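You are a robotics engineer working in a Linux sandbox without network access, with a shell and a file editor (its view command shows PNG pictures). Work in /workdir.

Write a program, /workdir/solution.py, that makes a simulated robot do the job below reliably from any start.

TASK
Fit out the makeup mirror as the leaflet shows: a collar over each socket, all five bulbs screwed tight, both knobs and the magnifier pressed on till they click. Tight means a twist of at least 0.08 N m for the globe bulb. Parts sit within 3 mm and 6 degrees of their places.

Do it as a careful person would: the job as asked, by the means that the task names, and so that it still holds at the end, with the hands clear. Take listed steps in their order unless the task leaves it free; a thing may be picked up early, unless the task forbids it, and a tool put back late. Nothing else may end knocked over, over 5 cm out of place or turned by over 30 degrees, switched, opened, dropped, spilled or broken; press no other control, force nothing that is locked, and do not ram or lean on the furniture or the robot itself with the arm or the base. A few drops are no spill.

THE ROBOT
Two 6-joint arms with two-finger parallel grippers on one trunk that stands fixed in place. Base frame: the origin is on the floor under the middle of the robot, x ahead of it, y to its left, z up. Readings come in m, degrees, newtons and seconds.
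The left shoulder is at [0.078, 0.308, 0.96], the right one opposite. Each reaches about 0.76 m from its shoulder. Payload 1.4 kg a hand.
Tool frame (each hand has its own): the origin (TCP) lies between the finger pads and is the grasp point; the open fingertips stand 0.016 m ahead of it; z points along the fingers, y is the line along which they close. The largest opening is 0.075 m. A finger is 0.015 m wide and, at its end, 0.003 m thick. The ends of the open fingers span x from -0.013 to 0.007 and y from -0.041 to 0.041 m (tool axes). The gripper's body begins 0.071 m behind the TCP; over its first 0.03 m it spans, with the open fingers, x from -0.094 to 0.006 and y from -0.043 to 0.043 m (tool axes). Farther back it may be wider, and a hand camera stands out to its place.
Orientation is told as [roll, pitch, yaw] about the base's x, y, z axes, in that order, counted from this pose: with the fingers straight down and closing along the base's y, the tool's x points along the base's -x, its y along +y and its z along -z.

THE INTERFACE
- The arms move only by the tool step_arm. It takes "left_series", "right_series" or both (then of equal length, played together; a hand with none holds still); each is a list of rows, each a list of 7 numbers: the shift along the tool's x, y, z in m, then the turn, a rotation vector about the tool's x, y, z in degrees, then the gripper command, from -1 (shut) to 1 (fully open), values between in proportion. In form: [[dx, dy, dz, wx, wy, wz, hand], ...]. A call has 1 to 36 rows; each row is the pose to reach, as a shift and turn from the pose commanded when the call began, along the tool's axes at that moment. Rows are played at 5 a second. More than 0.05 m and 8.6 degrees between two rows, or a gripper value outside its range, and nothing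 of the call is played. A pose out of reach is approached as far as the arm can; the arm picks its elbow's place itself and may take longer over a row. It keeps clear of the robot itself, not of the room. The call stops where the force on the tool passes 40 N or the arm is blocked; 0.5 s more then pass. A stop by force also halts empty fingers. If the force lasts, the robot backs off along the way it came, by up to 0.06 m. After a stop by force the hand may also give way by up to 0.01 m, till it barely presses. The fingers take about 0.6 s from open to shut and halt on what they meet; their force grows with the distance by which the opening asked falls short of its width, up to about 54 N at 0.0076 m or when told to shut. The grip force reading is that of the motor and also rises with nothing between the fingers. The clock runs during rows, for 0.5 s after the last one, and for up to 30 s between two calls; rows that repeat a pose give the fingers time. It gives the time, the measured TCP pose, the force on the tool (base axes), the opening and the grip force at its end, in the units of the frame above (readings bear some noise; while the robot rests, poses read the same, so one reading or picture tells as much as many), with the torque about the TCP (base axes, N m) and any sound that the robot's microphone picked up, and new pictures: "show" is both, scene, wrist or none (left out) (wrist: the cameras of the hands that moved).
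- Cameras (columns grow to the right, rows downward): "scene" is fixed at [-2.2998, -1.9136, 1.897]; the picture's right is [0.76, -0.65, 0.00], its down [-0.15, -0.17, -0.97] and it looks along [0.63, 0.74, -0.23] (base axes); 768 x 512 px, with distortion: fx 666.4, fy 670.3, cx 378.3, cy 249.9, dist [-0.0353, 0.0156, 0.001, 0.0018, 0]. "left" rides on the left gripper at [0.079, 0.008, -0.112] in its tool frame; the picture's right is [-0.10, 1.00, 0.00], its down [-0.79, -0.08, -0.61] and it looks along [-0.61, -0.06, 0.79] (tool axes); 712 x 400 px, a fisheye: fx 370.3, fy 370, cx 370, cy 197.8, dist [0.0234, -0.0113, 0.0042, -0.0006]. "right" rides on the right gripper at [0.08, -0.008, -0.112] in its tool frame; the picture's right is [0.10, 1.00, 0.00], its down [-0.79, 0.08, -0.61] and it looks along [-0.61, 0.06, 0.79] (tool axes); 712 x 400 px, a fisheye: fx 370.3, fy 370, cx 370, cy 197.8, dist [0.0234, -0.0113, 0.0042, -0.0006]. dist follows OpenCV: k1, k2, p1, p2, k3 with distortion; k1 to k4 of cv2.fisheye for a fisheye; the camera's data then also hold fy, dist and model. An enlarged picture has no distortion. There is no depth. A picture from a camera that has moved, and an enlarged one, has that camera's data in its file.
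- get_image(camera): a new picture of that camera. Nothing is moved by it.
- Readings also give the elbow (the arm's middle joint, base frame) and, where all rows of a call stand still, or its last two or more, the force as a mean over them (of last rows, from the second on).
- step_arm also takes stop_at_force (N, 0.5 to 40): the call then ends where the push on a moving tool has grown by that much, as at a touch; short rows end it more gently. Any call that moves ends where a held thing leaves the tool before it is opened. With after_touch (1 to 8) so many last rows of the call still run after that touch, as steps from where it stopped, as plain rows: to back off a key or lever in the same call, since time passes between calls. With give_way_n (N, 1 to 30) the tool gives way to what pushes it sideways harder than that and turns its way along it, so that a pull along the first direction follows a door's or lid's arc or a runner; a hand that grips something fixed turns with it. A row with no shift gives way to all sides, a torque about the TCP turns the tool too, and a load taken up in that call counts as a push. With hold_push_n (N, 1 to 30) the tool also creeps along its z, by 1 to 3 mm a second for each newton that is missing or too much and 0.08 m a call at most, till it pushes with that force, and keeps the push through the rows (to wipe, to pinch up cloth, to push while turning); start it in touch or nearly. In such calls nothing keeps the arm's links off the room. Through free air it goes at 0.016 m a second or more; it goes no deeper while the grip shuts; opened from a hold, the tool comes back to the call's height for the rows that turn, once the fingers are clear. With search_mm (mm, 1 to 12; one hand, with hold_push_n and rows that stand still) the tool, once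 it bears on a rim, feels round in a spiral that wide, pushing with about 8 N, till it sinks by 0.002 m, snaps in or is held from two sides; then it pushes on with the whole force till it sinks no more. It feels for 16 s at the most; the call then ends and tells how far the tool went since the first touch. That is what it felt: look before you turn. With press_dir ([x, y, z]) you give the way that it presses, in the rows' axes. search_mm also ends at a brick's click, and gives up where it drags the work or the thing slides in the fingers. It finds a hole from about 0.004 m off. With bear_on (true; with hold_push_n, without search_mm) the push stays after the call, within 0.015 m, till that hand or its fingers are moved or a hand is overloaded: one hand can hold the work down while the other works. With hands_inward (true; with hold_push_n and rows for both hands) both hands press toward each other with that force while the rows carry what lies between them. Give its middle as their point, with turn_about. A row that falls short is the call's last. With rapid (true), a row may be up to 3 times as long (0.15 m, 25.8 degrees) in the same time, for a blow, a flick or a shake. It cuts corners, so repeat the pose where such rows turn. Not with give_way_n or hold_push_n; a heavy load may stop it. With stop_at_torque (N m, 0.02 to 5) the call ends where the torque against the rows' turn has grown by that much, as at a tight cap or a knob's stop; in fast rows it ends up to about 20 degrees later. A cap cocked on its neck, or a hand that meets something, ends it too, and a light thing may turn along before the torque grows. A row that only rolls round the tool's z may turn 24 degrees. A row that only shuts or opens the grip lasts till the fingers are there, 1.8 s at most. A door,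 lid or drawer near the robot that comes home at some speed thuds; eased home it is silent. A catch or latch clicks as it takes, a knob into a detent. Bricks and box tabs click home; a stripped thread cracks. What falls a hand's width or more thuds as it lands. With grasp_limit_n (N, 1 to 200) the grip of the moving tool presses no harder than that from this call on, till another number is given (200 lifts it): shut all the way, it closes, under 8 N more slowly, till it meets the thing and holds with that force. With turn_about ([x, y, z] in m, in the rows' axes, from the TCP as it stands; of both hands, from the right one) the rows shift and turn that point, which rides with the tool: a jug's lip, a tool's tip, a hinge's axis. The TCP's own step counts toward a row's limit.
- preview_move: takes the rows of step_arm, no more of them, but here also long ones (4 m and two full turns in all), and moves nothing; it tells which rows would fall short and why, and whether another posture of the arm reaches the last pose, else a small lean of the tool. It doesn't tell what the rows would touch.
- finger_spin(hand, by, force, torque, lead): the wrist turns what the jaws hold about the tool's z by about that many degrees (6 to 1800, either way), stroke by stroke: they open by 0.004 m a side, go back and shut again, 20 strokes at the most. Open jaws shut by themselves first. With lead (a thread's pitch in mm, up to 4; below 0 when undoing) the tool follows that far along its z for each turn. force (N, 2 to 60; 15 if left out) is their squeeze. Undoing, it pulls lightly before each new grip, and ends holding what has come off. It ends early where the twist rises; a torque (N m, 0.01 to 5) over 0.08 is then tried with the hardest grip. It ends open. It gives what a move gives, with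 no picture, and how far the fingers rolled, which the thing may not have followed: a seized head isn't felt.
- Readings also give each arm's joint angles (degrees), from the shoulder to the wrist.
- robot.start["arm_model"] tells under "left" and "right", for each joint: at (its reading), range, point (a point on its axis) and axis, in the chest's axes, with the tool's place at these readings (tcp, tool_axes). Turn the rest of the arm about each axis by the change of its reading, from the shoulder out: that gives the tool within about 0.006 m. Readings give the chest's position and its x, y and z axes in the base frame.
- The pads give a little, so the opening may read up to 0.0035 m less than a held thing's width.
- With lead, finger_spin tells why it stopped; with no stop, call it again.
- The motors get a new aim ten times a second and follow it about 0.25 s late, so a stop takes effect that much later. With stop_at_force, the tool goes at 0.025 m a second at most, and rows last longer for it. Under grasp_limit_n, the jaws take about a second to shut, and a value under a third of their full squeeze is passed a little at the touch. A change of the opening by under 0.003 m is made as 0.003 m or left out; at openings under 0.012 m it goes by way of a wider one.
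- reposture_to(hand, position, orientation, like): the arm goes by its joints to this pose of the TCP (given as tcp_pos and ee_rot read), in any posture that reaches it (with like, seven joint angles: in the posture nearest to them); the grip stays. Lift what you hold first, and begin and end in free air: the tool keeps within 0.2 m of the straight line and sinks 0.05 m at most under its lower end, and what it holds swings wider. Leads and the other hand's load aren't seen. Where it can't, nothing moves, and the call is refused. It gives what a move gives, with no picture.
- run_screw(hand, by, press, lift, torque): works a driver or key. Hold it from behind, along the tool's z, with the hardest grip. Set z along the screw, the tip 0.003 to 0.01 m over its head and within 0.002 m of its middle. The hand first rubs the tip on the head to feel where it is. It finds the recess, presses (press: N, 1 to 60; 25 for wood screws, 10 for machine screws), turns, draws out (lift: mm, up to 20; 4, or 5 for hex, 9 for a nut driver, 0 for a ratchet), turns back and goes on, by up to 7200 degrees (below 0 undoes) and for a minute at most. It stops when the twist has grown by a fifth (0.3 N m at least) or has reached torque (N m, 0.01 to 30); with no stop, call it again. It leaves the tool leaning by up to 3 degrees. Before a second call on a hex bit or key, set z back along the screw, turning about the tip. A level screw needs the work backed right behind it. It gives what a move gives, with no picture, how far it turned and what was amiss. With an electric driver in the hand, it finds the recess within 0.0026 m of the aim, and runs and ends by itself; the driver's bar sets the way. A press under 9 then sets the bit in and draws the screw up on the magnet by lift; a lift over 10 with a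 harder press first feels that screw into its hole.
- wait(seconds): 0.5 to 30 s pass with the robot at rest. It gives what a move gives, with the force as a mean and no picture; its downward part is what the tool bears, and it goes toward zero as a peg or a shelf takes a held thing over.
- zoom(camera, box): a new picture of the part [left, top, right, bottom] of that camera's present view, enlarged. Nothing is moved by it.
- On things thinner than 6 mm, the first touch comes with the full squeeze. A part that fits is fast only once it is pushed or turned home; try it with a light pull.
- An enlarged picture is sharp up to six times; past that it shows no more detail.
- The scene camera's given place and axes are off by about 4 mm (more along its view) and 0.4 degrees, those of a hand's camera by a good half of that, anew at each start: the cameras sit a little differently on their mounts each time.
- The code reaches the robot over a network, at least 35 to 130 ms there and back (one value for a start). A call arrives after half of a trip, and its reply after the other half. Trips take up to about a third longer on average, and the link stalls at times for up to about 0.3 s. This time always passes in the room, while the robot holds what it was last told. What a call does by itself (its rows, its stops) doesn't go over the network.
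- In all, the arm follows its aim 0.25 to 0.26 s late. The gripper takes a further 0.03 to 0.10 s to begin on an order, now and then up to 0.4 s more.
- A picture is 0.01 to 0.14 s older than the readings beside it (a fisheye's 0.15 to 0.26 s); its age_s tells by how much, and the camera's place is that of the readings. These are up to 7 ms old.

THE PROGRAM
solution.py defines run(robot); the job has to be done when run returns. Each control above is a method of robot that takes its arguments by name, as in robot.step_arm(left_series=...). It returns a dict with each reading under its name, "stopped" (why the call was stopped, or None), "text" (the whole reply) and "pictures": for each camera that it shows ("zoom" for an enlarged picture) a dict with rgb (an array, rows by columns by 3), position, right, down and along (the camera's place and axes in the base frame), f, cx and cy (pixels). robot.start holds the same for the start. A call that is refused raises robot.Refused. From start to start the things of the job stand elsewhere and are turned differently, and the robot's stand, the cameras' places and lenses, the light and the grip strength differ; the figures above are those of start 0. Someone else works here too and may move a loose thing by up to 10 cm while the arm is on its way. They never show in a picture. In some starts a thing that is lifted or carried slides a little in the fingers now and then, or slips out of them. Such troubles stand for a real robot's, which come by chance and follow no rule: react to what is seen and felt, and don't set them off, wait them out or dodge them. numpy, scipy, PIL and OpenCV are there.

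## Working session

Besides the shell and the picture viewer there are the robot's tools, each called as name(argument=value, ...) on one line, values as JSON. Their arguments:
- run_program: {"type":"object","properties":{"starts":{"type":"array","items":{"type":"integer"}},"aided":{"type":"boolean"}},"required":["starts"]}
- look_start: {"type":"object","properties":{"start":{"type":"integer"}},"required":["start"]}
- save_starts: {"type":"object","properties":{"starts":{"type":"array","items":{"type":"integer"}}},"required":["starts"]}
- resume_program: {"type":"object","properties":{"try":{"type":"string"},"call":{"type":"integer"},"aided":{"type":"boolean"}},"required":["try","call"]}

Start 0 reads:
t: 0.0
left_tcp_pos: [0.2881, 0.4253, 1.013]
left_ee_rot: [0.7, 0.0, 0.2]
left_contact_force: [-0.3, -0.9, 0.3]
left_wrist_torque: [0.02, -0.02, 0.0]
left_width: 0.075
left_grip_force: 0.0
left_joint angles: [-24.4, 6.2, 0.0, 90.6, 83.0, 90.6, -24.2]
left_elbow: [0.1039, 0.32, 1.222]
right_tcp_pos: [0.2304, -0.495, 0.9715]
right_ee_rot: [-0.7, 0.2, -0.3]
right_contact_force: [-0.2, -0.1, 0.4]
right_wrist_torque: [-0.06, 0.0, 0.03]
right_width: 0.075
right_grip_force: 0.0
right_joint angles: [-41.9, 3.6, 0.0, 102.9, 73.2, 90.7, -41.7]
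right_elbow: [0.087, -0.324, 1.223]
chest position: [-0.0, -0.0002, 0.96]
chest axes: [[1.0, -0.0002, 0.0], [0.0002, 1.0, 0.0], [0.0, 0.0, 1.0]]
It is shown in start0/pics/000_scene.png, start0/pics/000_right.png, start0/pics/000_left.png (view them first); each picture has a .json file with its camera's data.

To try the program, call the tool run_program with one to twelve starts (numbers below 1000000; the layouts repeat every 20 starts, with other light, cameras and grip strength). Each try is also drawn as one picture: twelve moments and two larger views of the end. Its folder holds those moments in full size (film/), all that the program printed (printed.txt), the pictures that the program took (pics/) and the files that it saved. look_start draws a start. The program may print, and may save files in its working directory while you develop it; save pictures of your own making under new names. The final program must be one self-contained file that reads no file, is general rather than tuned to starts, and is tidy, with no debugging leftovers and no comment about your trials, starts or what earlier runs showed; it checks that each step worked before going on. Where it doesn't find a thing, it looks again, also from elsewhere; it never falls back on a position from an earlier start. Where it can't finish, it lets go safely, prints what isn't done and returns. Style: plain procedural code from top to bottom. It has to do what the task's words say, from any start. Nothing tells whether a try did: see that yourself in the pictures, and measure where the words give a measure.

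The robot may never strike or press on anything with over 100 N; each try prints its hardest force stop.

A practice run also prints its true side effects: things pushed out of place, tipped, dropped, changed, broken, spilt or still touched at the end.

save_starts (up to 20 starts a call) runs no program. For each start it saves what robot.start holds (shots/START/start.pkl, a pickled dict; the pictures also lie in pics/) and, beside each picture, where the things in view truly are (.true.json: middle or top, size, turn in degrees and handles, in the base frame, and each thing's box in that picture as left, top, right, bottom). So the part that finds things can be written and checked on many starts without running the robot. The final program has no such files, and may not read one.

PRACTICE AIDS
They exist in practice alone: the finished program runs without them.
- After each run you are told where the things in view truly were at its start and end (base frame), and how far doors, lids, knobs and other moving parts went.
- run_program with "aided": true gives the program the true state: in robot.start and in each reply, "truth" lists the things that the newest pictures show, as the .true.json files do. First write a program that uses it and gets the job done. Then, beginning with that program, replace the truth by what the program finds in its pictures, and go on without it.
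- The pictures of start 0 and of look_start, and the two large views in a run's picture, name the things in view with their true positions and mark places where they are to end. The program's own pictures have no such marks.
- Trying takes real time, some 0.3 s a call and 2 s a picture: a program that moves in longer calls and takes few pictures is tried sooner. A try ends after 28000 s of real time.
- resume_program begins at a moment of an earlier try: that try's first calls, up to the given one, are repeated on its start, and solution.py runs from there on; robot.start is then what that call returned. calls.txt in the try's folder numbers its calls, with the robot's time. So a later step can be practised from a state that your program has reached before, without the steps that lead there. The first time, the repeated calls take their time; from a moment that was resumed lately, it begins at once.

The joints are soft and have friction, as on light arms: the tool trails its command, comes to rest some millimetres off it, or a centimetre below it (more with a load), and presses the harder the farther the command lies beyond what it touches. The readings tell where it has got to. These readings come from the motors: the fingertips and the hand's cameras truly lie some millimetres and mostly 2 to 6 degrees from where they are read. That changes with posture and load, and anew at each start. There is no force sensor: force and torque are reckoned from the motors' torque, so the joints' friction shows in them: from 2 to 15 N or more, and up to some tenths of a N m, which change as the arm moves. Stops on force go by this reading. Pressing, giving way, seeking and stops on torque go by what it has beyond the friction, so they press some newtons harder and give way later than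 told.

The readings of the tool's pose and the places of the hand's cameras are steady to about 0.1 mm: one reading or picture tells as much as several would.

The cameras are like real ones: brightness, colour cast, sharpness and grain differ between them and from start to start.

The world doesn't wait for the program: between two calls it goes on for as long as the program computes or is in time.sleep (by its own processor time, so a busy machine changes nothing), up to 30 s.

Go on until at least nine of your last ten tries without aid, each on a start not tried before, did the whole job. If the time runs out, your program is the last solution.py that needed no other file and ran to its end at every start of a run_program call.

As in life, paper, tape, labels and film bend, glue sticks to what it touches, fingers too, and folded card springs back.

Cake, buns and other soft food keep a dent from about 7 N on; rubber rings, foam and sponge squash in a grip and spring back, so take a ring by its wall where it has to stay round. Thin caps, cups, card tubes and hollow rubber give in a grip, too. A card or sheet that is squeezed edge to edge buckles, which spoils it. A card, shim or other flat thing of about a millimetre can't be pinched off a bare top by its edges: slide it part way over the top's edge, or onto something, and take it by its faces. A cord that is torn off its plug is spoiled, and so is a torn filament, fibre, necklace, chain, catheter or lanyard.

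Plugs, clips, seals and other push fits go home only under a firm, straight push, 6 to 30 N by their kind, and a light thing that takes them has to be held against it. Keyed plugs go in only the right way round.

```bash
cd /workdir; ls -laR . | head -50; for f in start0/pics/*.json; do echo $f; cat $f; echo; done; nproc; free -g; python3 -c "import cv2, numpy, scipy, sys; print(cv2.__version__, numpy.__version__, scipy.__version__, sys.version)"; pip list 2>/dev/null
```

```text
.:
total 16
drwxr-xr-x  4 agent agent 4096 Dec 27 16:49 .
drwxr-xr-x 22 root  root  4096 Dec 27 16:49 ..
drwxr-xr-x  2 agent agent 4096 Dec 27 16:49 pics
drwxr-xr-x  3 agent agent 4096 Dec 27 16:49 start0

./pics:
total 8
drwxr-xr-x 2 agent agent 4096 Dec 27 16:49 .
drwxr-xr-x 4 agent agent 4096 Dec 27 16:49 ..

./start0:
total 12
drwxr-xr-x 3 agent agent 4096 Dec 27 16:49 .
drwxr-xr-x 4 agent agent 4096 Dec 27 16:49 ..
drwxr-xr-x 2 agent agent 4096 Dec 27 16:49 pics

./start0/pics:
total 1288
drwxr-xr-x 2 agent agent   4096 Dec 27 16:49 .
drwxr-xr-x 3 agent agent   4096 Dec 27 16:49 ..
-rw-r--r-- 1 agent agent    273 Jan  1  1970 000_left.json
-rw-r--r-- 1 agent agent 355722 Jan  1  1970 000_left.png
-rw-r--r-- 1 agent agent    275 Jan  1  1970 000_right.json
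-rw-r--r-- 1 agent agent 390508 Jan  1  1970 000_right.png
-rw-r--r-- 1 agent agent    275 Jan  1  1970 000_scene.json
-rw-r--r-- 1 agent agent 545146 Jan  1  1970 000_scene.png
start0/pics/000_left.json
{"position": [0.2086, 0.4319, 1.1251], "right": [0.0945, 0.9954, 0.0128], "down": [0.7867, -0.0826, 0.6118], "along": [0.61, -0.0477, -0.791], "f": 370.3, "cx": 370.0, "cy": 197.8, "fy": 370.0, "dist": [0.0234, -0.0113, 0.0042, -0.0006], "model": "fisheye", "age_s": 0.182}
start0/pics/000_right.json
{"position": [0.1521, -0.5012, 1.0844], "right": [-0.0927, 0.9957, -0.011], "down": [0.7885, 0.0801, 0.6098], "along": [0.608, 0.0479, -0.7925], "f": 370.3, "cx": 370.0, "cy": 197.8, "fy": 370.0, "dist": [0.0234, -0.0113, 0.0042, -0.0006], "model": "fisheye", "age_s": 0.222}
start0/pics/000_scene.json
{"position": [-2.2998, -1.9136, 1.897], "right": [0.7585, -0.6517, 0.0], "down": [-0.148, -0.1722, -0.9739], "along": [0.6347, 0.7387, -0.2271], "f": 666.4, "cx": 378.3, "cy": 249.9, "fy": 670.3, "dist": [-0.0353, 0.0156, 0.001, 0.0018, 0], "model": "radial", "age_s": 0.022}
2
               total        used        free      shared  buff/cache   available
Mem:               3           0           3           0           0           3
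Swap:              0           0           0
4.12.0 2.3.5 1.16.1 3.13.15 (main, Aug  5 2026, 12:25:43) [GCC 15.3.0]
```

View /workdir/start0/pics/000_scene.png

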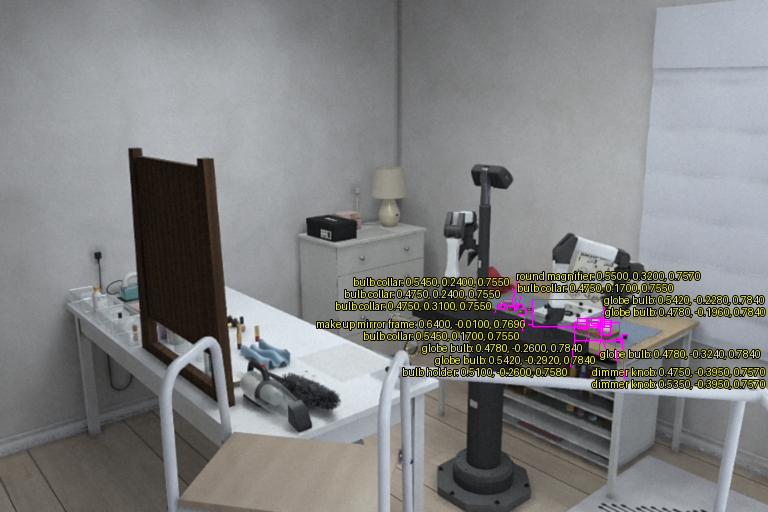

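View /workdir/start0/pics/000_right.png

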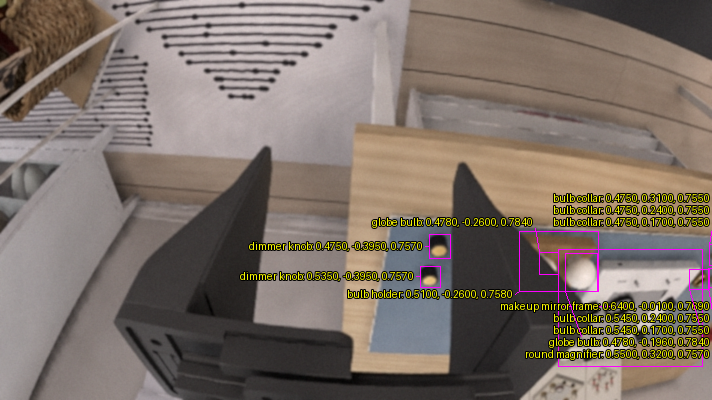

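View /workdir/start0/pics/000_left.png

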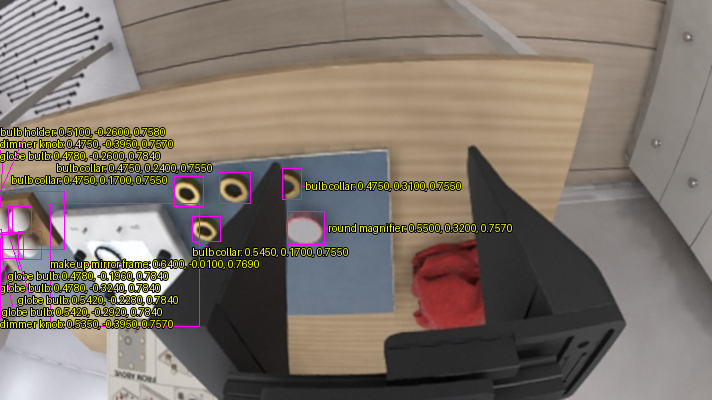

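save_starts(starts=[0,1,2,3,4,5,6,7,8,9,10,11,12,13,14,15,16,17,18,19])

```text
shots/0: start.pkl, pics/000_scene.true.json, pics/000_right.true.json, pics/000_left.true.json
shots/1: start.pkl, pics/000_scene.true.json, pics/000_right.true.json, pics/000_left.true.json
shots/2: start.pkl, pics/000_scene.true.json, pics/000_right.true.json, pics/000_left.true.json
shots/3: start.pkl, pics/000_scene.true.json, pics/000_right.true.json, pics/000_left.true.json
shots/4: start.pkl, pics/000_scene.true.json, pics/000_right.true.json, pics/000_left.true.json
shots/5: start.pkl, pics/000_scene.true.json, pics/000_right.true.json, pics/000_left.true.json
shots/6: start.pkl, pics/000_scene.true.json, pics/000_right.true.json, pics/000_left.true.json
shots/7: start.pkl, pics/000_scene.true.json, pics/000_right.true.json, pics/000_left.true.json
shots/8: start.pkl, pics/000_scene.true.json, pics/000_right.true.json, pics/000_left.true.json
shots/9: start.pkl, pics/000_scene.true.json, pics/000_right.true.json, pics/000_left.true.json
shots/10: start.pkl, pics/000_scene.true.json, pics/000_right.true.json, pics/000_left.true.json
shots/11: start.pkl, pics/000_scene.true.json, pics/000_right.true.json, pics/000_left.true.json
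shots/12: start.pkl, pics/000_scene.true.json, pics/000_right.true.json, pics/000_left.true.json
shots/13: start.pkl, pics/000_scene.true.json, pics/000_right.true.json, pics/000_left.true.json
shots/14: start.pkl, pics/000_scene.true.json, pics/000_right.true.json, pics/000_left.true.json
shots/15: start.pkl, pics/000_scene.true.json, pics/000_right.true.json, pics/000_left.true.json
shots/16: start.pkl, pics/000_scene.true.json, pics/000_right.true.json, pics/000_left.true.json
shots/17: start.pkl, pics/000_scene.true.json, pics/000_right.true.json, pics/000_left.true.json
shots/18: start.pkl, pics/000_scene.true.json, pics/000_right.true.json, pics/000_left.true.json
shots/19: start.pkl, pics/000_scene.true.json, pics/000_right.true.json, pics/000_left.true.json
```

look_start(start=1)

```text
t: 0.0
left_tcp_pos: [0.2877, 0.4247, 0.9702]
left_ee_rot: [0.6, -0.1, 0.4]
left_contact_force: [0.2, 0.6, -0.3]
left_wrist_torque: [-0.01, -0.03, -0.01]
left_width: 0.0749
left_grip_force: 0.1
left_joint angles: [-24.4, 5.6, 0.0, 101.0, 73.1, 90.5, -24.0]
left_elbow: [0.1021, 0.3189, 1.2228]
right_tcp_pos: [0.2332, -0.5003, 0.9717]
right_ee_rot: [-0.4, -0.1, -0.3]
right_contact_force: [0.6, -0.6, -0.4]
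right_wrist_torque: [0.02, -0.02, 0.01]
right_width: 0.0749
right_grip_force: 0.0
right_joint angles: [-42.5, 4.8, 0.0, 101.4, 73.4, 90.3, -42.3]
right_elbow: [0.091, -0.3289, 1.2229]
chest position: [-0.0001, 0.0, 0.9599]
chest axes: [[1.0, -0.0002, 0.0], [0.0002, 1.0, 0.0], [0.0, 0.0, 1.0]]
pictures: runs/002_start1/pics/000_scene.png, runs/002_start1/pics/000_right.png, runs/002_start1/pics/000_left.png
```

```bash
cd /workdir; cat shots/0/pics/000_scene.true.json; echo; cat shots/0/pics/000_left.true.json; echo; python3 -c "
import pickle
d=pickle.load(open('shots/0/start.pkl','rb'))
for k,v in d.items():
    if k=='pictures':
        for c,p in v.items(): print(c,{a:(b if a!='rgb' else b.shape) for a,b in p.items()})
    else: print(k,repr(v))
"
```

```text
{"time_s": 0.0, "things": [{"name": "makeup mirror frame", "centre": [0.64, -0.01, 0.769], "size": [0.25, 0.29, 0.042], "yaw": -90.0, "tilt": 0, "foot_top_z": [0.748, 0.79], "box": [532, 299, 604, 326]}, {"name": "bulb collar", "centre": [0.475, 0.17, 0.755], "size": [0.038, 0.038, 0.015], "yaw": -90.0, "tilt": 0, "foot_top_z": [0.748, 0.763], "box": [517, 309, 525, 314]}, {"name": "bulb collar", "centre": [0.475, 0.24, 0.755], "size": [0.038, 0.038, 0.015], "yaw": -90.0, "tilt": 0, "foot_top_z": [0.748, 0.763], "box": [507, 306, 514, 311]}, {"name": "bulb collar", "centre": [0.545, 0.24, 0.755], "size": [0.038, 0.038, 0.015], "yaw": -90.0, "tilt": 0, "foot_top_z": [0.748, 0.763], "box": [516, 304, 522, 309]}, {"name": "bulb collar", "centre": [0.475, 0.31, 0.755], "size": [0.038, 0.038, 0.015], "yaw": -90.0, "tilt": 0, "foot_top_z": [0.748, 0.763], "box": [498, 304, 504, 308]}, {"name": "bulb collar", "centre": [0.545, 0.17, 0.755], "size": [0.038, 0.038, 0.015], "yaw": -90.0, "tilt": 0, "foot_top_z": [0.748,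 0.763], "box": [526, 307, 533, 311]}, {"name": "globe bulb", "centre": [0.478, -0.196, 0.784], "size": [0.042, 0.042, 0.06], "yaw": -90.0, "tilt": 0, "foot_top_z": [0.754, 0.814], "box": [577, 318, 586, 328]}, {"name": "globe bulb", "centre": [0.478, -0.26, 0.784], "size": [0.042, 0.042, 0.06], "yaw": -90.0, "tilt": 0, "foot_top_z": [0.754, 0.814], "box": [589, 321, 598, 331]}, {"name": "globe bulb", "centre": [0.478, -0.324, 0.784], "size": [0.042, 0.042, 0.06], "yaw": -90.0, "tilt": 0, "foot_top_z": [0.754, 0.814], "box": [600, 324, 610, 334]}, {"name": "globe bulb", "centre": [0.542, -0.228, 0.784], "size": [0.042, 0.042, 0.06], "yaw": -90.0, "tilt": 0, "foot_top_z": [0.754, 0.814], "box": [591, 317, 600, 324]}, {"name": "globe bulb", "centre": [0.542, -0.292, 0.784], "size": [0.042, 0.042, 0.06], "yaw": -90.0, "tilt": 0, "foot_top_z": [0.754, 0.814], "box": [602, 320, 611, 327]}, {"name": "dimmer knob", "centre": [0.475, -0.395, 0.757], "size": [0.024, 0.024, 0.018], "yaw": -90.0, "tilt": 0, "foot_top_z": [0.748, 0.766], "box": [615, 338, 620, 343]}, {"name": "dimmer knob", "centre": [0.535, -0.395, 0.757], "size": [0.024, 0.024, 0.018], "yaw": -90.0, "tilt": 0, "foot_top_z": [0.748, 0.766], "box": [622, 334, 627, 339]}, {"name": "round magnifier", "centre": [0.55, 0.32, 0.757], "size": [0.05, 0.05, 0.017], "yaw": -90.0, "tilt": 0, "foot_top_z": [0.748, 0.765], "box": [503, 299, 512, 305]}, {"name": "bulb holder", "centre": [0.51, -0.26, 0.758], "size": [0.18, 0.116, 0.02], "yaw": -90.0, "tilt": 0, "foot_top_z": [0.748, 0.768], "box": [574, 322, 619, 340]}]}
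{"time_s": 0.0, "things": [{"name": "makeup mirror frame", "centre": [0.64, -0.01, 0.769], "size": [0.25, 0.29, 0.042], "yaw": -90.0, "tilt": 0, "foot_top_z": [0.748, 0.79], "box": [50, 203, 199, 326]}, {"name": "bulb collar", "centre": [0.475, 0.17, 0.755], "size": [0.038, 0.038, 0.015], "yaw": -90.0, "tilt": 0, "foot_top_z": [0.748, 0.763], "box": [174, 176, 203, 206]}, {"name": "bulb collar", "centre": [0.475, 0.24, 0.755], "size": [0.038, 0.038, 0.015], "yaw": -90.0, "tilt": 0, "foot_top_z": [0.748, 0.763], "box": [219, 172, 250, 203]}, {"name": "bulb collar", "centre": [0.545, 0.24, 0.755], "size": [0.038, 0.038, 0.015], "yaw": -90.0, "tilt": 0, "foot_top_z": [0.748, 0.763]}, {"name": "bulb collar", "centre": [0.475, 0.31, 0.755], "size": [0.038, 0.038, 0.015], "yaw": -90.0, "tilt": 0, "foot_top_z": [0.748, 0.763], "box": [282, 168, 301, 199]}, {"name": "bulb collar", "centre": [0.545, 0.17, 0.755], "size": [0.038, 0.038, 0.015], "yaw": -90.0, "tilt": 0, "foot_top_z": [0.748, 0.763], "box": [192, 216, 220, 241]}, {"name": "globe bulb", "centre": [0.478, -0.196, 0.784], "size": [0.042, 0.042, 0.06], "yaw": -90.0, "tilt": 0, "foot_top_z": [0.754, 0.814], "box": [8, 206, 31, 233]}, {"name": "globe bulb", "centre": [0.478, -0.26, 0.784], "size": [0.042, 0.042, 0.06], "yaw": -90.0, "tilt": 0, "foot_top_z": [0.754, 0.814], "box": [-8, 207, 12, 234]}, {"name": "globe bulb", "centre": [0.478, -0.324, 0.784], "size": [0.042, 0.042, 0.06], "yaw": -90.0, "tilt": 0, "foot_top_z": [0.754, 0.814], "box": [-23, 209, -4, 233]}, {"name": "globe bulb", "centre": [0.542, -0.228, 0.784], "size": [0.042, 0.042, 0.06], "yaw": -90.0, "tilt": 0, "foot_top_z": [0.754, 0.814], "box": [18, 231, 41, 259]}, {"name": "globe bulb", "centre": [0.542, -0.292, 0.784], "size": [0.042, 0.042, 0.06], "yaw":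 -90.0, "tilt": 0, "foot_top_z": [0.754, 0.814], "box": [2, 232, 23, 258]}, {"name": "dimmer knob", "centre": [0.475, -0.395, 0.757], "size": [0.024, 0.024, 0.018], "yaw": -90.0, "tilt": 0, "foot_top_z": [0.748, 0.766], "box": [-25, 203, -13, 216]}, {"name": "dimmer knob", "centre": [0.535, -0.395, 0.757], "size": [0.024, 0.024, 0.018], "yaw": -90.0, "tilt": 0, "foot_top_z": [0.748, 0.766], "box": [-10, 229, 1, 238]}, {"name": "round magnifier", "centre": [0.55, 0.32, 0.757], "size": [0.05, 0.05, 0.017], "yaw": -90.0, "tilt": 0, "foot_top_z": [0.748, 0.765], "box": [287, 211, 324, 244]}, {"name": "bulb holder", "centre": [0.51, -0.26, 0.758], "size": [0.18, 0.116, 0.02], "yaw": -90.0, "tilt": 0, "foot_top_z": [0.748, 0.768], "box": [-18, 191, 64, 249]}]}
stopped None
text 't: 0.0\nleft_tcp_pos: [0.2881, 0.4253, 1.013]\nleft_ee_rot: [0.7, 0.0, 0.2]\nleft_contact_force: [-0.3, -0.9, 0.3]\nleft_wrist_torque: [0.02, -0.02, 0.0]\nleft_width: 0.075\nleft_grip_force: 0.0\nleft_joint angles: [-24.4, 6.2, 0.0, 90.6, 83.0, 90.6, -24.2]\nleft_elbow: [0.1039, 0.32, 1.222]\nright_tcp_pos: [0.2304, -0.495, 0.9715]\nright_ee_rot: [-0.7, 0.2, -0.3]\nright_contact_force: [-0.2, -0.1, 0.4]\nright_wrist_torque: [-0.06, 0.0, 0.03]\nright_width: 0.075\nright_grip_force: 0.0\nright_joint angles: [-41.9, 3.6, 0.0, 102.9, 73.2, 90.7, -41.7]\nright_elbow: [0.087, -0.324, 1.223]\nchest position: [-0.0, -0.0002, 0.96]\nchest axes: [[1.0, -0.0002, 0.0], [0.0002, 1.0, 0.0], [0.0, 0.0, 1.0]]'
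t 0.0
left_tcp_pos [0.2881, 0.4253, 1.013]
left_ee_rot [0.7, 0.0, 0.2]
left_contact_force [-0.3, -0.9, 0.3]
left_wrist_torque [0.02, -0.02, 0.0]
left_width 0.075
left_grip_force 0.0
left_joint angles [-24.4, 6.2, 0.0, 90.6, 83.0, 90.6, -24.2]
left_elbow [0.1039, 0.32, 1.222]
right_tcp_pos [0.2304, -0.495, 0.9715]
right_ee_rot [-0.7, 0.2, -0.3]
right_contact_force [-0.2, -0.1, 0.4]
right_wrist_torque [-0.06, 0.0, 0.03]
right_width 0.075
right_grip_force 0.0
right_joint angles [-41.9, 3.6, 0.0, 102.9, 73.2, 90.7, -41.7]
right_elbow [0.087, -0.324, 1.223]
chest position [-0.0, -0.0002, 0.96]
chest axes [[1.0, -0.0002, 0.0], [0.0002, 1.0, 0.0], [0.0, 0.0, 1.0]]
scene {'position': array([-2.2998, -1.9136,  1.897 ]), 'right': array([ 0.7585, -0.6517,  0.    ]), 'down': array([-0.148 , -0.1722, -0.9739]), 'along': array([ 0.6347,  0.7387, -0.2271]), 'f': 666.4, 'cx': 378.3, 'cy': 249.9, 'fy': 670.3, 'dist': array([-0.0353,  0.0156,  0.001 ,  0.0018,  0.    ]), 'model': 'radial', 'age_s': 0.022, 'rgb': (512, 768, 3)}
right {'position': array([ 0.1521, -0.5012,  1.0844]), 'right': array([-0.0927,  0.9957, -0.011 ]), 'down': array([0.7885, 0.0801, 0.6098]), 'along': array([ 0.608 ,  0.0479, -0.7925]), 'f': 370.3, 'cx': 370.0, 'cy': 197.8, 'fy': 370.0, 'dist': array([ 0.0234, -0.0113,  0.0042, -0.0006]), 'model': 'fisheye', 'age_s': 0.222, 'rgb': (400, 712, 3)}
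left {'position': array([0.2086, 0.4319, 1.1251]), 'right': array([0.0945, 0.9954, 0.0128]), 'down': array([ 0.7867, -0.0826,  0.6118]), 'along': array([ 0.61  , -0.0477, -0.791 ]), 'f': 370.3, 'cx': 370.0, 'cy': 197.8, 'fy': 370.0, 'dist': array([ 0.0234, -0.0113,  0.0042, -0.0006]), 'model': 'fisheye', 'age_s': 0.182, 'rgb': (400, 712, 3)}
arm_model {'left': {'at': [-24.44, 6.15, 0.0, 90.59, 83.0, 90.61, -24.23], 'range': [[-148.0, 173.0], [-88.0, 118.0], [0.0, 0.0], [2.0, 175.0], [-88.0, 88.0], [2.0, 178.0], [-118.0, 118.0]], 'point': [[0.06, 0.3, -0.0409], [0.0782, 0.3083, 0.0], [0.0782, 0.3083, 0.0], [0.104, 0.32, 0.2625], [0.3319, 0.4235, 0.2933], [0.3681, 0.44, 0.2195], [0.3322, 0.4241, 0.184]], 'axis': [[0.0, 0.0, -1.0], [-0.4137, 0.9104, 0.0], [0.0, 0.0, 0.0], [-0.4137, 0.9104, 0.0], [-0.4137, 0.9104, 0.0], [0.9104, 0.4137, 0.0044], [0.0005, -0.0116, 0.9999]], 'slides': [False, False, False, False, False, False, False], 'tcp': [0.2881, 0.4255, 0.053], 'tool_axes': [[-1.0, -0.0036, 0.0004], [-0.0036, 0.9999, 0.0116], [-0.0005, 0.0116, -0.9999]]}, 'right': {'at': [-41.9, 3.61, 0.0, 102.88, 73.18, 90.65, -41.66], 'range': [[-148.0, 173.0], [-88.0, 118.0], [0.0, 0.0], [2.0, 175.0], [-88.0, 88.0], [2.0, 178.0], [-118.0, 118.0]], 'point': [[0.06, -0.3, -0.0409], [0.0749, -0.3133, 0.0], [0.0749, -0.3133, 0.0], [0.0873, -0.3244, 0.2635], [0.2748, -0.4927, 0.2515], [0.3045, -0.5194, 0.1777], [0.275, -0.4934, 0.1422]], 'axis': [[0.0, 0.0, 1.0], [0.6678, 0.7443, 0.0], [0.0, 0.0, 0.0], [0.6678, 0.7443, 0.0], [0.6678, 0.7443, 0.0], [-0.7443, 0.6678, -0.0059], [-0.0032, -0.0124, -0.9999]], 'slides': [False, False, False, False, False, False, False], 'tcp': [0.2306, -0.4949, 0.0113], 'tool_axes': [[-1.0, 0.0042, 0.0032], [0.0042, 0.9999, -0.0124], [-0.0032, -0.0124, -0.9999]]}}
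```

View /workdir/runs/002_start1/pics/000_scene.png

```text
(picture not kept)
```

```bash
cd /workdir; python3 -c "
import json,pickle
for s in range(20):
    seen={}
    for c in ['scene','left','right']:
        d=json.load(open(f'shots/{s}/pics/000_{c}.true.json'))
        for t in d['things']:
            seen[(t['name'],tuple(t['centre']))]=t
    st=pickle.load(open(f'shots/{s}/start.pkl','rb'))
    print('---',s,st['left_tcp_pos'],st['right_tcp_pos'],st['pictures']['scene']['position'],st['chest position'])
    by={}
    for (n,c),t in seen.items(): by.setdefault(n,[]).append((c,t['yaw'],t['size']))
    for n,v in by.items(): print('  ',n,v[0][2],' '.join(f'{c}@{y}' for c,y,_ in v))
"
```

```text
--- 0 [0.2881, 0.4253, 1.013] [0.2304, -0.495, 0.9715] [-2.2998 -1.9136  1.897 ] [-0.0, -0.0002, 0.96]
   makeup mirror frame [0.25, 0.29, 0.042] (0.64, -0.01, 0.769)@-90.0
   bulb collar [0.038, 0.038, 0.015] (0.475, 0.17, 0.755)@-90.0 (0.475, 0.24, 0.755)@-90.0 (0.545, 0.24, 0.755)@-90.0 (0.475, 0.31, 0.755)@-90.0 (0.545, 0.17, 0.755)@-90.0
   globe bulb [0.042, 0.042, 0.06] (0.478, -0.196, 0.784)@-90.0 (0.478, -0.26, 0.784)@-90.0 (0.478, -0.324, 0.784)@-90.0 (0.542, -0.228, 0.784)@-90.0 (0.542, -0.292, 0.784)@-90.0
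   dimmer knob [0.024, 0.024, 0.018] (0.475, -0.395, 0.757)@-90.0 (0.535, -0.395, 0.757)@-90.0
   round magnifier [0.05, 0.05, 0.017] (0.55, 0.32, 0.757)@-90.0
   bulb holder [0.18, 0.116, 0.02] (0.51, -0.26, 0.758)@-90.0
--- 1 [0.2877, 0.4247, 0.9702] [0.2332, -0.5003, 0.9717] [-1.5543  1.4664  2.2244] [-0.0001, 0.0, 0.9599]
   makeup mirror frame [0.25, 0.29, 0.042] (0.64, -0.01, 0.769)@-90.0
   bulb collar [0.038, 0.038, 0.015] (0.475, 0.17, 0.755)@-90.0 (0.475, 0.24, 0.755)@-90.0 (0.545, 0.24, 0.755)@-90.0 (0.475, 0.31, 0.755)@-90.0 (0.545, 0.17, 0.755)@-90.0
   globe bulb [0.042, 0.042, 0.06] (0.478, -0.196, 0.784)@-90.0 (0.478, -0.26, 0.784)@-90.0 (0.478, -0.324, 0.784)@-90.0 (0.542, -0.228, 0.784)@-90.0 (0.542, -0.292, 0.784)@-90.0
   dimmer knob [0.024, 0.024, 0.018] (0.475, -0.395, 0.757)@-90.0 (0.535, -0.395, 0.757)@-90.0
   round magnifier [0.05, 0.05, 0.017] (0.55, 0.32, 0.757)@-90.0
   bulb holder [0.18, 0.116, 0.02] (0.51, -0.26, 0.758)@-90.0
--- 2 [0.2913, 0.4179, 1.0095] [0.3481, -0.2711, 0.9731] [-0.1815 -1.1458  2.3198] [0.0001, -0.0001, 0.96]
   makeup mirror frame [0.25, 0.29, 0.042] (0.639, -0.025, 0.769)@-90.0
   bulb collar [0.038, 0.038, 0.015] (0.474, 0.155, 0.755)@-90.0 (0.474, 0.225, 0.755)@-90.0 (0.544, 0.225, 0.755)@-90.0 (0.475, 0.295, 0.755)@-90.0 (0.544, 0.155, 0.755)@-90.0
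   globe bulb [0.042, 0.042, 0.06] (0.476, -0.211, 0.784)@-90.0 (0.476, -0.275, 0.784)@-90.0 (0.476, -0.339, 0.784)@-90.0 (0.54, -0.243, 0.784)@-90.0 (0.54, -0.307, 0.784)@-90.0
   dimmer knob [0.024, 0.024, 0.018] (0.473, -0.41, 0.757)@-90.0 (0.533, -0.41, 0.757)@-90.0
   round magnifier [0.05, 0.05, 0.017] (0.55, 0.305, 0.757)@-90.0
   bulb holder [0.18, 0.116, 0.02] (0.508, -0.275, 0.758)@-90.0
   blue felt board [0.9, 0.35, 0.008] (0.614, -0.025, 0.744)@-90.0
--- 3 [0.2878, 0.4244, 0.9721] [0.2318, -0.4978, 0.9712] [-0.7064 -2.1655  2.0229] [-0.0, 0.0, 0.96]
   makeup mirror frame [0.25, 0.29, 0.042] (0.64, -0.01, 0.769)@-90.0
   bulb collar [0.038, 0.038, 0.015] (0.475, 0.17, 0.755)@-90.0 (0.475, 0.24, 0.755)@-90.0 (0.545, 0.24, 0.755)@-90.0 (0.475, 0.31, 0.755)@-90.0 (0.545, 0.17, 0.755)@-90.0
   globe bulb [0.042, 0.042, 0.06] (0.478, -0.196, 0.784)@-90.0 (0.478, -0.26, 0.784)@-90.0 (0.478, -0.324, 0.784)@-90.0 (0.542, -0.228, 0.784)@-90.0 (0.542, -0.292, 0.784)@-90.0
   dimmer knob [0.024, 0.024, 0.018] (0.475, -0.395, 0.757)@-90.0 (0.535, -0.395, 0.757)@-90.0
   round magnifier [0.05, 0.05, 0.017] (0.55, 0.32, 0.757)@-90.0
   bulb holder [0.18, 0.116, 0.02] (0.51, -0.26, 0.758)@-90.0
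--- 4 [0.2924, 0.415, 0.9723] [0.222, -0.502, 1.0086] [-0.16   -1.8974  1.7279] [0.0001, -0.0, 0.96]
   makeup mirror frame [0.25, 0.29, 0.042] (0.647, -0.037, 0.769)@-92.0
   bulb collar [0.038, 0.038, 0.015] (0.487, 0.147, 0.755)@-92.0 (0.489, 0.217, 0.755)@-92.0 (0.559, 0.215, 0.755)@-92.0 (0.491, 0.287, 0.755)@-92.0 (0.557, 0.145, 0.755)@-92.0
   globe bulb [0.042, 0.042, 0.06] (0.48, -0.219, 0.784)@-92.0 (0.478, -0.283, 0.784)@-92.0 (0.476, -0.347, 0.784)@-92.0 (0.543, -0.252, 0.784)@-92.0 (0.541, -0.316, 0.784)@-92.0
   dimmer knob [0.024, 0.024, 0.018] (0.471, -0.417, 0.757)@-92.0 (0.531, -0.419, 0.757)@-92.0
   round magnifier [0.05, 0.05, 0.017] (0.566, 0.295, 0.757)@-92.0
   bulb holder [0.18, 0.116, 0.02] (0.51, -0.284, 0.758)@-92.0
--- 5 [0.3202, 0.0896, 0.9735] [0.2309, -0.4987, 0.9733] [-1.1289  1.2266  2.2983] [0.0, -0.0001, 0.9598]
   makeup mirror frame [0.25, 0.29, 0.042] (0.64, -0.01, 0.769)@-90.0
   bulb collar [0.038, 0.038, 0.015] (0.475, 0.17, 0.755)@-90.0 (0.475, 0.24, 0.755)@-90.0 (0.545, 0.24, 0.755)@-90.0 (0.475, 0.31, 0.755)@-90.0 (0.545, 0.17, 0.755)@-90.0
   globe bulb [0.042, 0.042, 0.06] (0.478, -0.196, 0.784)@-90.0 (0.478, -0.26, 0.784)@-90.0 (0.478, -0.324, 0.784)@-90.0 (0.542, -0.228, 0.784)@-90.0 (0.542, -0.292, 0.784)@-90.0
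   dimmer knob [0.024, 0.024, 0.018] (0.475, -0.395, 0.757)@-90.0 (0.535, -0.395, 0.757)@-90.0
   round magnifier [0.05, 0.05, 0.017] (0.55, 0.32, 0.757)@-90.0
   blue felt board [0.9, 0.35, 0.008] (0.615, -0.01, 0.744)@-90.0
   bulb holder [0.18, 0.116, 0.02] (0.51, -0.26, 0.758)@-90.0
--- 6 [0.2848, 0.4234, 0.9695] [0.2319, -0.4974, 0.9724] [-1.694   1.5811  1.7853] [-0.0002, -0.0001, 0.9601]
   makeup mirror frame [0.25, 0.29, 0.042] (0.64, -0.01, 0.769)@-90.0
   bulb collar [0.038, 0.038, 0.015] (0.475, 0.17, 0.755)@-90.0 (0.475, 0.24, 0.755)@-90.0 (0.545, 0.24, 0.755)@-90.0 (0.475, 0.31, 0.755)@-90.0 (0.545, 0.17, 0.755)@-90.0
   globe bulb [0.042, 0.042, 0.06] (0.478, -0.196, 0.784)@-90.0 (0.478, -0.26, 0.784)@-90.0 (0.478, -0.324, 0.784)@-90.0 (0.542, -0.228, 0.784)@-90.0 (0.542, -0.292, 0.784)@-90.0
   dimmer knob [0.024, 0.024, 0.018] (0.475, -0.395, 0.757)@-90.0 (0.535, -0.395, 0.757)@-90.0
   round magnifier [0.05, 0.05, 0.017] (0.55, 0.32, 0.757)@-90.0
   bulb holder [0.18, 0.116, 0.02] (0.51, -0.26, 0.758)@-90.0
--- 7 [0.2881, 0.4255, 1.0032] [0.231, -0.4952, 1.0212] [-1.6227  1.7247  1.5512] [0.0002, -0.0002, 0.9599]
   makeup mirror frame [0.25, 0.29, 0.042] (0.64, -0.01, 0.769)@-90.0
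   bulb collar [0.038, 0.038, 0.015] (0.475, 0.17, 0.755)@-90.0 (0.475, 0.24, 0.755)@-90.0 (0.545, 0.24, 0.755)@-90.0 (0.475, 0.31, 0.755)@-90.0 (0.545, 0.17, 0.755)@-90.0
   globe bulb [0.042, 0.042, 0.06] (0.478, -0.196, 0.784)@-90.0 (0.478, -0.26, 0.784)@-90.0 (0.478, -0.324, 0.784)@-90.0 (0.542, -0.228, 0.784)@-90.0 (0.542, -0.292, 0.784)@-90.0
   dimmer knob [0.024, 0.024, 0.018] (0.475, -0.395, 0.757)@-90.0 (0.535, -0.395, 0.757)@-90.0
   round magnifier [0.05, 0.05, 0.017] (0.55, 0.32, 0.757)@-90.0
   bulb holder [0.18, 0.116, 0.02] (0.51, -0.26, 0.758)@-90.0
--- 8 [0.289, 0.4258, 0.9967] [0.2322, -0.498, 0.9727] [-1.1142 -0.877   2.3164] [-0.0002, -0.0001, 0.96]
   makeup mirror frame [0.25, 0.29, 0.042] (0.64, -0.01, 0.769)@-90.0
   bulb collar [0.038, 0.038, 0.015] (0.475, 0.17, 0.755)@-90.0 (0.475, 0.24, 0.755)@-90.0 (0.545, 0.24, 0.755)@-90.0 (0.475, 0.31, 0.755)@-90.0 (0.545, 0.17, 0.755)@-90.0
   globe bulb [0.042, 0.042, 0.06] (0.478, -0.196, 0.784)@-90.0 (0.478, -0.26, 0.784)@-90.0 (0.478, -0.324, 0.784)@-90.0 (0.542, -0.228, 0.784)@-90.0 (0.542, -0.292, 0.784)@-90.0
   dimmer knob [0.024, 0.024, 0.018] (0.475, -0.395, 0.757)@-90.0 (0.535, -0.395, 0.757)@-90.0
   round magnifier [0.05, 0.05, 0.017] (0.55, 0.32, 0.757)@-90.0
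   bulb holder [0.18, 0.116, 0.02] (0.51, -0.26, 0.758)@-90.0
--- 9 [0.2884, 0.4269, 0.9715] [0.2298, -0.4946, 1.0044] [-1.5143 -1.4481  1.6641] [-0.0001, -0.0001, 0.9601]
   makeup mirror frame [0.25, 0.29, 0.042] (0.64, -0.01, 0.769)@-90.0
   bulb collar [0.038, 0.038, 0.015] (0.475, 0.17, 0.755)@-90.0 (0.475, 0.24, 0.755)@-90.0 (0.545, 0.24, 0.755)@-90.0 (0.475, 0.31, 0.755)@-90.0 (0.545, 0.17, 0.755)@-90.0
   globe bulb [0.042, 0.042, 0.06] (0.478, -0.196, 0.784)@-90.0 (0.478, -0.26, 0.784)@-90.0 (0.478, -0.324, 0.784)@-90.0 (0.542, -0.228, 0.784)@-90.0 (0.542, -0.292, 0.784)@-90.0
   dimmer knob [0.024, 0.024, 0.018] (0.475, -0.395, 0.757)@-90.0 (0.535, -0.395, 0.757)@-90.0
   round magnifier [0.05, 0.05, 0.017] (0.55, 0.32, 0.757)@-90.0
   bulb holder [0.18, 0.116, 0.02] (0.51, -0.26, 0.758)@-90.0
--- 10 [0.2608, 0.077, 1.0047] [0.2308, -0.495, 1.0229] [-1.0143 -1.0721  2.1787] [0.0001, -0.0001, 0.96]
   makeup mirror frame [0.25, 0.29, 0.042] (0.64, -0.01, 0.769)@-90.0
   bulb collar [0.038, 0.038, 0.015] (0.475, 0.17, 0.755)@-90.0 (0.475, 0.24, 0.755)@-90.0 (0.545, 0.24, 0.755)@-90.0 (0.475, 0.31, 0.755)@-90.0 (0.545, 0.17, 0.755)@-90.0
   globe bulb [0.042, 0.042, 0.06] (0.478, -0.196, 0.784)@-90.0 (0.478, -0.26, 0.784)@-90.0 (0.478, -0.324, 0.784)@-90.0 (0.542, -0.228, 0.784)@-90.0 (0.542, -0.292, 0.784)@-90.0
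   dimmer knob [0.024, 0.024, 0.018] (0.475, -0.395, 0.757)@-90.0 (0.535, -0.395, 0.757)@-90.0
   round magnifier [0.05, 0.05, 0.017] (0.55, 0.32, 0.757)@-90.0
   bulb holder [0.18, 0.116, 0.02] (0.51, -0.26, 0.758)@-90.0
   blue felt board [0.9, 0.35, 0.008] (0.615, -0.01, 0.744)@-90.0
--- 11 [0.2879, 0.4256, 0.9727] [0.312, -0.2417, 1.0157] [-0.2395 -1.8325  1.625 ] [0.0, 0.0, 0.96]
   makeup mirror frame [0.25, 0.29, 0.042] (0.64, -0.01, 0.769)@-90.0
   bulb collar [0.038, 0.038, 0.015] (0.475, 0.17, 0.755)@-90.0 (0.475, 0.24, 0.755)@-90.0 (0.545, 0.24, 0.755)@-90.0 (0.475, 0.31, 0.755)@-90.0 (0.545, 0.17, 0.755)@-90.0
   globe bulb [0.042, 0.042, 0.06] (0.478, -0.196, 0.784)@-90.0 (0.478, -0.26, 0.784)@-90.0 (0.478, -0.324, 0.784)@-90.0 (0.542, -0.228, 0.784)@-90.0 (0.542, -0.292, 0.784)@-90.0
   dimmer knob [0.024, 0.024, 0.018] (0.475, -0.395, 0.757)@-90.0 (0.535, -0.395, 0.757)@-90.0
   round magnifier [0.05, 0.05, 0.017] (0.55, 0.32, 0.757)@-90.0
   bulb holder [0.18, 0.116, 0.02] (0.51, -0.26, 0.758)@-90.0
--- 12 [0.2909, 0.4185, 0.9696] [0.2245, -0.4992, 1.0104] [-0.2078 -1.6203  2.3485] [0.0001, 0.0002, 0.96]
   makeup mirror frame [0.25, 0.29, 0.042] (0.647, -0.029, 0.769)@-91.0
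   bulb collar [0.038, 0.038, 0.015] (0.485, 0.154, 0.755)@-91.0 (0.487, 0.224, 0.755)@-91.0 (0.557, 0.223, 0.755)@-91.0 (0.488, 0.294, 0.755)@-91.0 (0.555, 0.153, 0.755)@-91.0
   globe bulb [0.042, 0.042, 0.06] (0.481, -0.212, 0.784)@-91.0 (0.479, -0.276, 0.784)@-91.0 (0.478, -0.339, 0.784)@-91.0 (0.544, -0.245, 0.784)@-91.0 (0.543, -0.309, 0.784)@-91.0
   dimmer knob [0.024, 0.024, 0.018] (0.474, -0.41, 0.757)@-91.0 (0.534, -0.412, 0.757)@-91.0
   round magnifier [0.05, 0.05, 0.017] (0.563, 0.303, 0.757)@-91.0
--- 13 [0.2859, 0.424, 0.9705] [0.2311, -0.4967, 0.9721] [-0.6712 -2.2536  1.707 ] [-0.0001, -0.0, 0.9598]
   makeup mirror frame [0.25, 0.29, 0.042] (0.64, -0.01, 0.769)@-90.0
   bulb collar [0.038, 0.038, 0.015] (0.475, 0.17, 0.755)@-90.0 (0.475, 0.24, 0.755)@-90.0 (0.545, 0.24, 0.755)@-90.0 (0.475, 0.31, 0.755)@-90.0 (0.545, 0.17, 0.755)@-90.0
   globe bulb [0.042, 0.042, 0.06] (0.478, -0.196, 0.784)@-90.0 (0.478, -0.26, 0.784)@-90.0 (0.478, -0.324, 0.784)@-90.0 (0.542, -0.228, 0.784)@-90.0 (0.542, -0.292, 0.784)@-90.0
   dimmer knob [0.024, 0.024, 0.018] (0.475, -0.395, 0.757)@-90.0 (0.535, -0.395, 0.757)@-90.0
   round magnifier [0.05, 0.05, 0.017] (0.55, 0.32, 0.757)@-90.0
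   bulb holder [0.18, 0.116, 0.02] (0.51, -0.26, 0.758)@-90.0
--- 14 [0.2849, 0.4231, 0.9716] [0.2323, -0.4998, 0.9727] [ 0.0289 -1.2953  2.1548] [-0.0001, -0.0, 0.9598]
   makeup mirror frame [0.25, 0.29, 0.042] (0.64, -0.01, 0.769)@-90.0
   bulb collar [0.038, 0.038, 0.015] (0.475, 0.17, 0.755)@-90.0 (0.475, 0.24, 0.755)@-90.0 (0.545, 0.24, 0.755)@-90.0 (0.475, 0.31, 0.755)@-90.0 (0.545, 0.17, 0.755)@-90.0
   globe bulb [0.042, 0.042, 0.06] (0.478, -0.196, 0.784)@-90.0 (0.478, -0.26, 0.784)@-90.0 (0.478, -0.324, 0.784)@-90.0 (0.542, -0.228, 0.784)@-90.0 (0.542, -0.292, 0.784)@-90.0
   dimmer knob [0.024, 0.024, 0.018] (0.475, -0.395, 0.757)@-90.0 (0.535, -0.395, 0.757)@-90.0
   round magnifier [0.05, 0.05, 0.017] (0.55, 0.32, 0.757)@-90.0
   bulb holder [0.18, 0.116, 0.02] (0.51, -0.26, 0.758)@-90.0
--- 15 [0.2886, 0.4255, 1.0166] [0.2313, -0.4957, 0.9929] [ 0.0891 -1.2226  2.2304] [0.0001, 0.0002, 0.9601]
   makeup mirror frame [0.25, 0.29, 0.042] (0.64, -0.01, 0.769)@-90.0
   bulb collar [0.038, 0.038, 0.015] (0.475, 0.17, 0.755)@-90.0 (0.475, 0.24, 0.755)@-90.0 (0.545, 0.24, 0.755)@-90.0 (0.475, 0.31, 0.755)@-90.0 (0.545, 0.17, 0.755)@-90.0
   globe bulb [0.042, 0.042, 0.06] (0.478, -0.196, 0.784)@-90.0 (0.478, -0.26, 0.784)@-90.0 (0.478, -0.324, 0.784)@-90.0 (0.542, -0.228, 0.784)@-90.0 (0.542, -0.292, 0.784)@-90.0
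   dimmer knob [0.024, 0.024, 0.018] (0.475, -0.395, 0.757)@-90.0 (0.535, -0.395, 0.757)@-90.0
   round magnifier [0.05, 0.05, 0.017] (0.55, 0.32, 0.757)@-90.0
   bulb holder [0.18, 0.116, 0.02] (0.51, -0.26, 0.758)@-90.0
--- 16 [0.2878, 0.4248, 0.9703] [0.2306, -0.4942, 1.0081] [-1.0261 -1.0816  2.1612] [-0.0001, -0.0001, 0.96]
   makeup mirror frame [0.25, 0.29, 0.042] (0.64, -0.01, 0.769)@-90.0
   bulb collar [0.038, 0.038, 0.015] (0.475, 0.17, 0.755)@-90.0 (0.475, 0.24, 0.755)@-90.0 (0.545, 0.24, 0.755)@-90.0 (0.475, 0.31, 0.755)@-90.0 (0.545, 0.17, 0.755)@-90.0
   globe bulb [0.042, 0.042, 0.06] (0.478, -0.196, 0.784)@-90.0 (0.478, -0.26, 0.784)@-90.0 (0.478, -0.324, 0.784)@-90.0 (0.542, -0.228, 0.784)@-90.0 (0.542, -0.292, 0.784)@-90.0
   dimmer knob [0.024, 0.024, 0.018] (0.475, -0.395, 0.757)@-90.0 (0.535, -0.395, 0.757)@-90.0
   round magnifier [0.05, 0.05, 0.017] (0.55, 0.32, 0.757)@-90.0
   bulb holder [0.18, 0.116, 0.02] (0.51, -0.26, 0.758)@-90.0
--- 17 [0.2879, 0.4273, 0.9708] [0.2313, -0.4952, 1.0121] [-1.3762  1.4828  1.4792] [-0.0001, 0.0001, 0.9601]
   makeup mirror frame [0.25, 0.29, 0.042] (0.64, -0.01, 0.769)@-90.0
   bulb collar [0.038, 0.038, 0.015] (0.475, 0.17, 0.755)@-90.0 (0.475, 0.24, 0.755)@-90.0 (0.545, 0.24, 0.755)@-90.0 (0.475, 0.31, 0.755)@-90.0 (0.545, 0.17, 0.755)@-90.0
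   globe bulb [0.042, 0.042, 0.06] (0.478, -0.196, 0.784)@-90.0 (0.478, -0.26, 0.784)@-90.0 (0.478, -0.324, 0.784)@-90.0 (0.542, -0.228, 0.784)@-90.0 (0.542, -0.292, 0.784)@-90.0
   dimmer knob [0.024, 0.024, 0.018] (0.475, -0.395, 0.757)@-90.0 (0.535, -0.395, 0.757)@-90.0
   round magnifier [0.05, 0.05, 0.017] (0.55, 0.32, 0.757)@-90.0
   bulb holder [0.18, 0.116, 0.02] (0.51, -0.26, 0.758)@-90.0
--- 18 [0.2888, 0.4266, 0.9698] [0.231, -0.4949, 0.9702] [-1.2427 -0.8513  2.229 ] [0.0001, -0.0, 0.9602]
   makeup mirror frame [0.25, 0.29, 0.042] (0.64, -0.01, 0.769)@-90.0
   bulb collar [0.038, 0.038, 0.015] (0.475, 0.17, 0.755)@-90.0 (0.475, 0.24, 0.755)@-90.0 (0.545, 0.24, 0.755)@-90.0 (0.475, 0.31, 0.755)@-90.0 (0.545, 0.17, 0.755)@-90.0
   globe bulb [0.042, 0.042, 0.06] (0.478, -0.196, 0.784)@-90.0 (0.478, -0.26, 0.784)@-90.0 (0.478, -0.324, 0.784)@-90.0 (0.542, -0.228, 0.784)@-90.0 (0.542, -0.292, 0.784)@-90.0
   dimmer knob [0.024, 0.024, 0.018] (0.475, -0.395, 0.757)@-90.0 (0.535, -0.395, 0.757)@-90.0
   round magnifier [0.05, 0.05, 0.017] (0.55, 0.32, 0.757)@-90.0
   bulb holder [0.18, 0.116, 0.02] (0.51, -0.26, 0.758)@-90.0
--- 19 [0.288, 0.4269, 0.971] [0.2327, -0.4997, 0.9983] [-0.4791 -1.9008  1.6281] [-0.0002, 0.0001, 0.9599]
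   makeup mirror frame [0.25, 0.29, 0.042] (0.64, -0.01, 0.769)@-90.0
   bulb collar [0.038, 0.038, 0.015] (0.475, 0.17, 0.755)@-90.0 (0.475, 0.24, 0.755)@-90.0 (0.545, 0.24, 0.755)@-90.0 (0.475, 0.31, 0.755)@-90.0 (0.545, 0.17, 0.755)@-90.0
   globe bulb [0.042, 0.042, 0.06] (0.478, -0.196, 0.784)@-90.0 (0.478, -0.26, 0.784)@-90.0 (0.478, -0.324, 0.784)@-90.0 (0.542, -0.228, 0.784)@-90.0 (0.542, -0.292, 0.784)@-90.0
   dimmer knob [0.024, 0.024, 0.018] (0.475, -0.395, 0.757)@-90.0 (0.535, -0.395, 0.757)@-90.0
   round magnifier [0.05, 0.05, 0.017] (0.55, 0.32, 0.757)@-90.0
   bulb holder [0.18, 0.116, 0.02] (0.51, -0.26, 0.758)@-90.0
```

```bash
mkdir -p /workdir/dev; cd /workdir; cat > dev/base.py <<'EOF'
import numpy as np, cv2, pickle
from scipy.spatial.transform import Rotation as Rot
R0 = np.diag([-1.0, 1.0, -1.0])
def rot_of(e): return Rot.from_euler('xyz', e, degrees=True).as_matrix() @ R0
def euler_of(R): return Rot.from_matrix(R @ R0).as_euler('xyz', degrees=True)
S = {}
def init(robot):
    S['robot'] = robot; S['r'] = dict(robot.start); S['grip'] = {'left': 1.0, 'right': 1.0}
    S['cmd'] = {h: (np.array(robot.start[h + '_tcp_pos']), rot_of(robot.start[h + '_ee_rot'])) for h in ('left', 'right')}
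def pose(h): return np.array(S['r'][h + '_tcp_pos']), rot_of(S['r'][h + '_ee_rot'])
def upd(r):
    S['r'].update(r); return r
def go(h, p, R, grip=None, step=0.04, **kw):
    p0, Rc = S['cmd'][h]
    if grip is not None: S['grip'][h] = grip
    d = Rc.T @ (np.array(p) - p0); w = Rot.from_matrix(Rc.T @ R).as_rotvec(degrees=True)
    n = int(max(1, np.ceil(np.linalg.norm(d) / step), np.ceil(np.linalg.norm(w) / 8)))
    rows = [list(d * (i + 1) / n) + list(w * (i + 1) / n) + [S['grip'][h]] for i in range(n)]
    r = upd(S['robot'].step_arm(**{h + '_series': rows}, **kw))
    S['cmd'][h] = (np.array(p, float), R)
    return r
def show(h, tag=''):
    r = S['r']
    print(tag, h, 'pos', r[h + '_tcp_pos'], 'rot', r[h + '_ee_rot'], 'F', r[h + '_contact_force'], 'w', r[h + '_width'], 'q', r[h + '_joint angles'], 'stopped', r['stopped'])
EOF
cat dev/base.py > solution.py; cat >> solution.py <<'EOF'
def run(robot):
    init(robot)
    print(robot.start.keys())
    r = go('left', [0.55, 0.05, 1.0], rot_of([0, 0, 0]), show='wrist'); show('left'); print(r['text']); print(r.keys())
    print({k: v for k, v in r['pictures']['left'].items() if k != 'rgb'})
    r = go('left', [0.55, 0.0, 0.92], rot_of([0, 20, 0]), show='wrist'); show('left')
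    r = robot.zoom(camera='left', box=[200, 0, 550, 200]); print(r['text'])
    print({k: v for k, v in r['pictures']['zoom'].items() if k != 'rgb'}, r['pictures']['zoom']['rgb'].shape)
    r = go('left', [0.65, 0.0, 0.98], rot_of([0, -40, 0]), show='wrist'); show('left')
    r = robot.zoom(camera='left', box=[230, 50, 510, 300])
    r = go('left', [0.5, 0.25, 0.9], rot_of([0, 0, 0]), show='wrist'); show('left')
    r = go('right', [0.5, -0.28, 0.92], rot_of([0, 0, 0]), show='wrist'); show('right')
EOF
```

```text
(no output)
```

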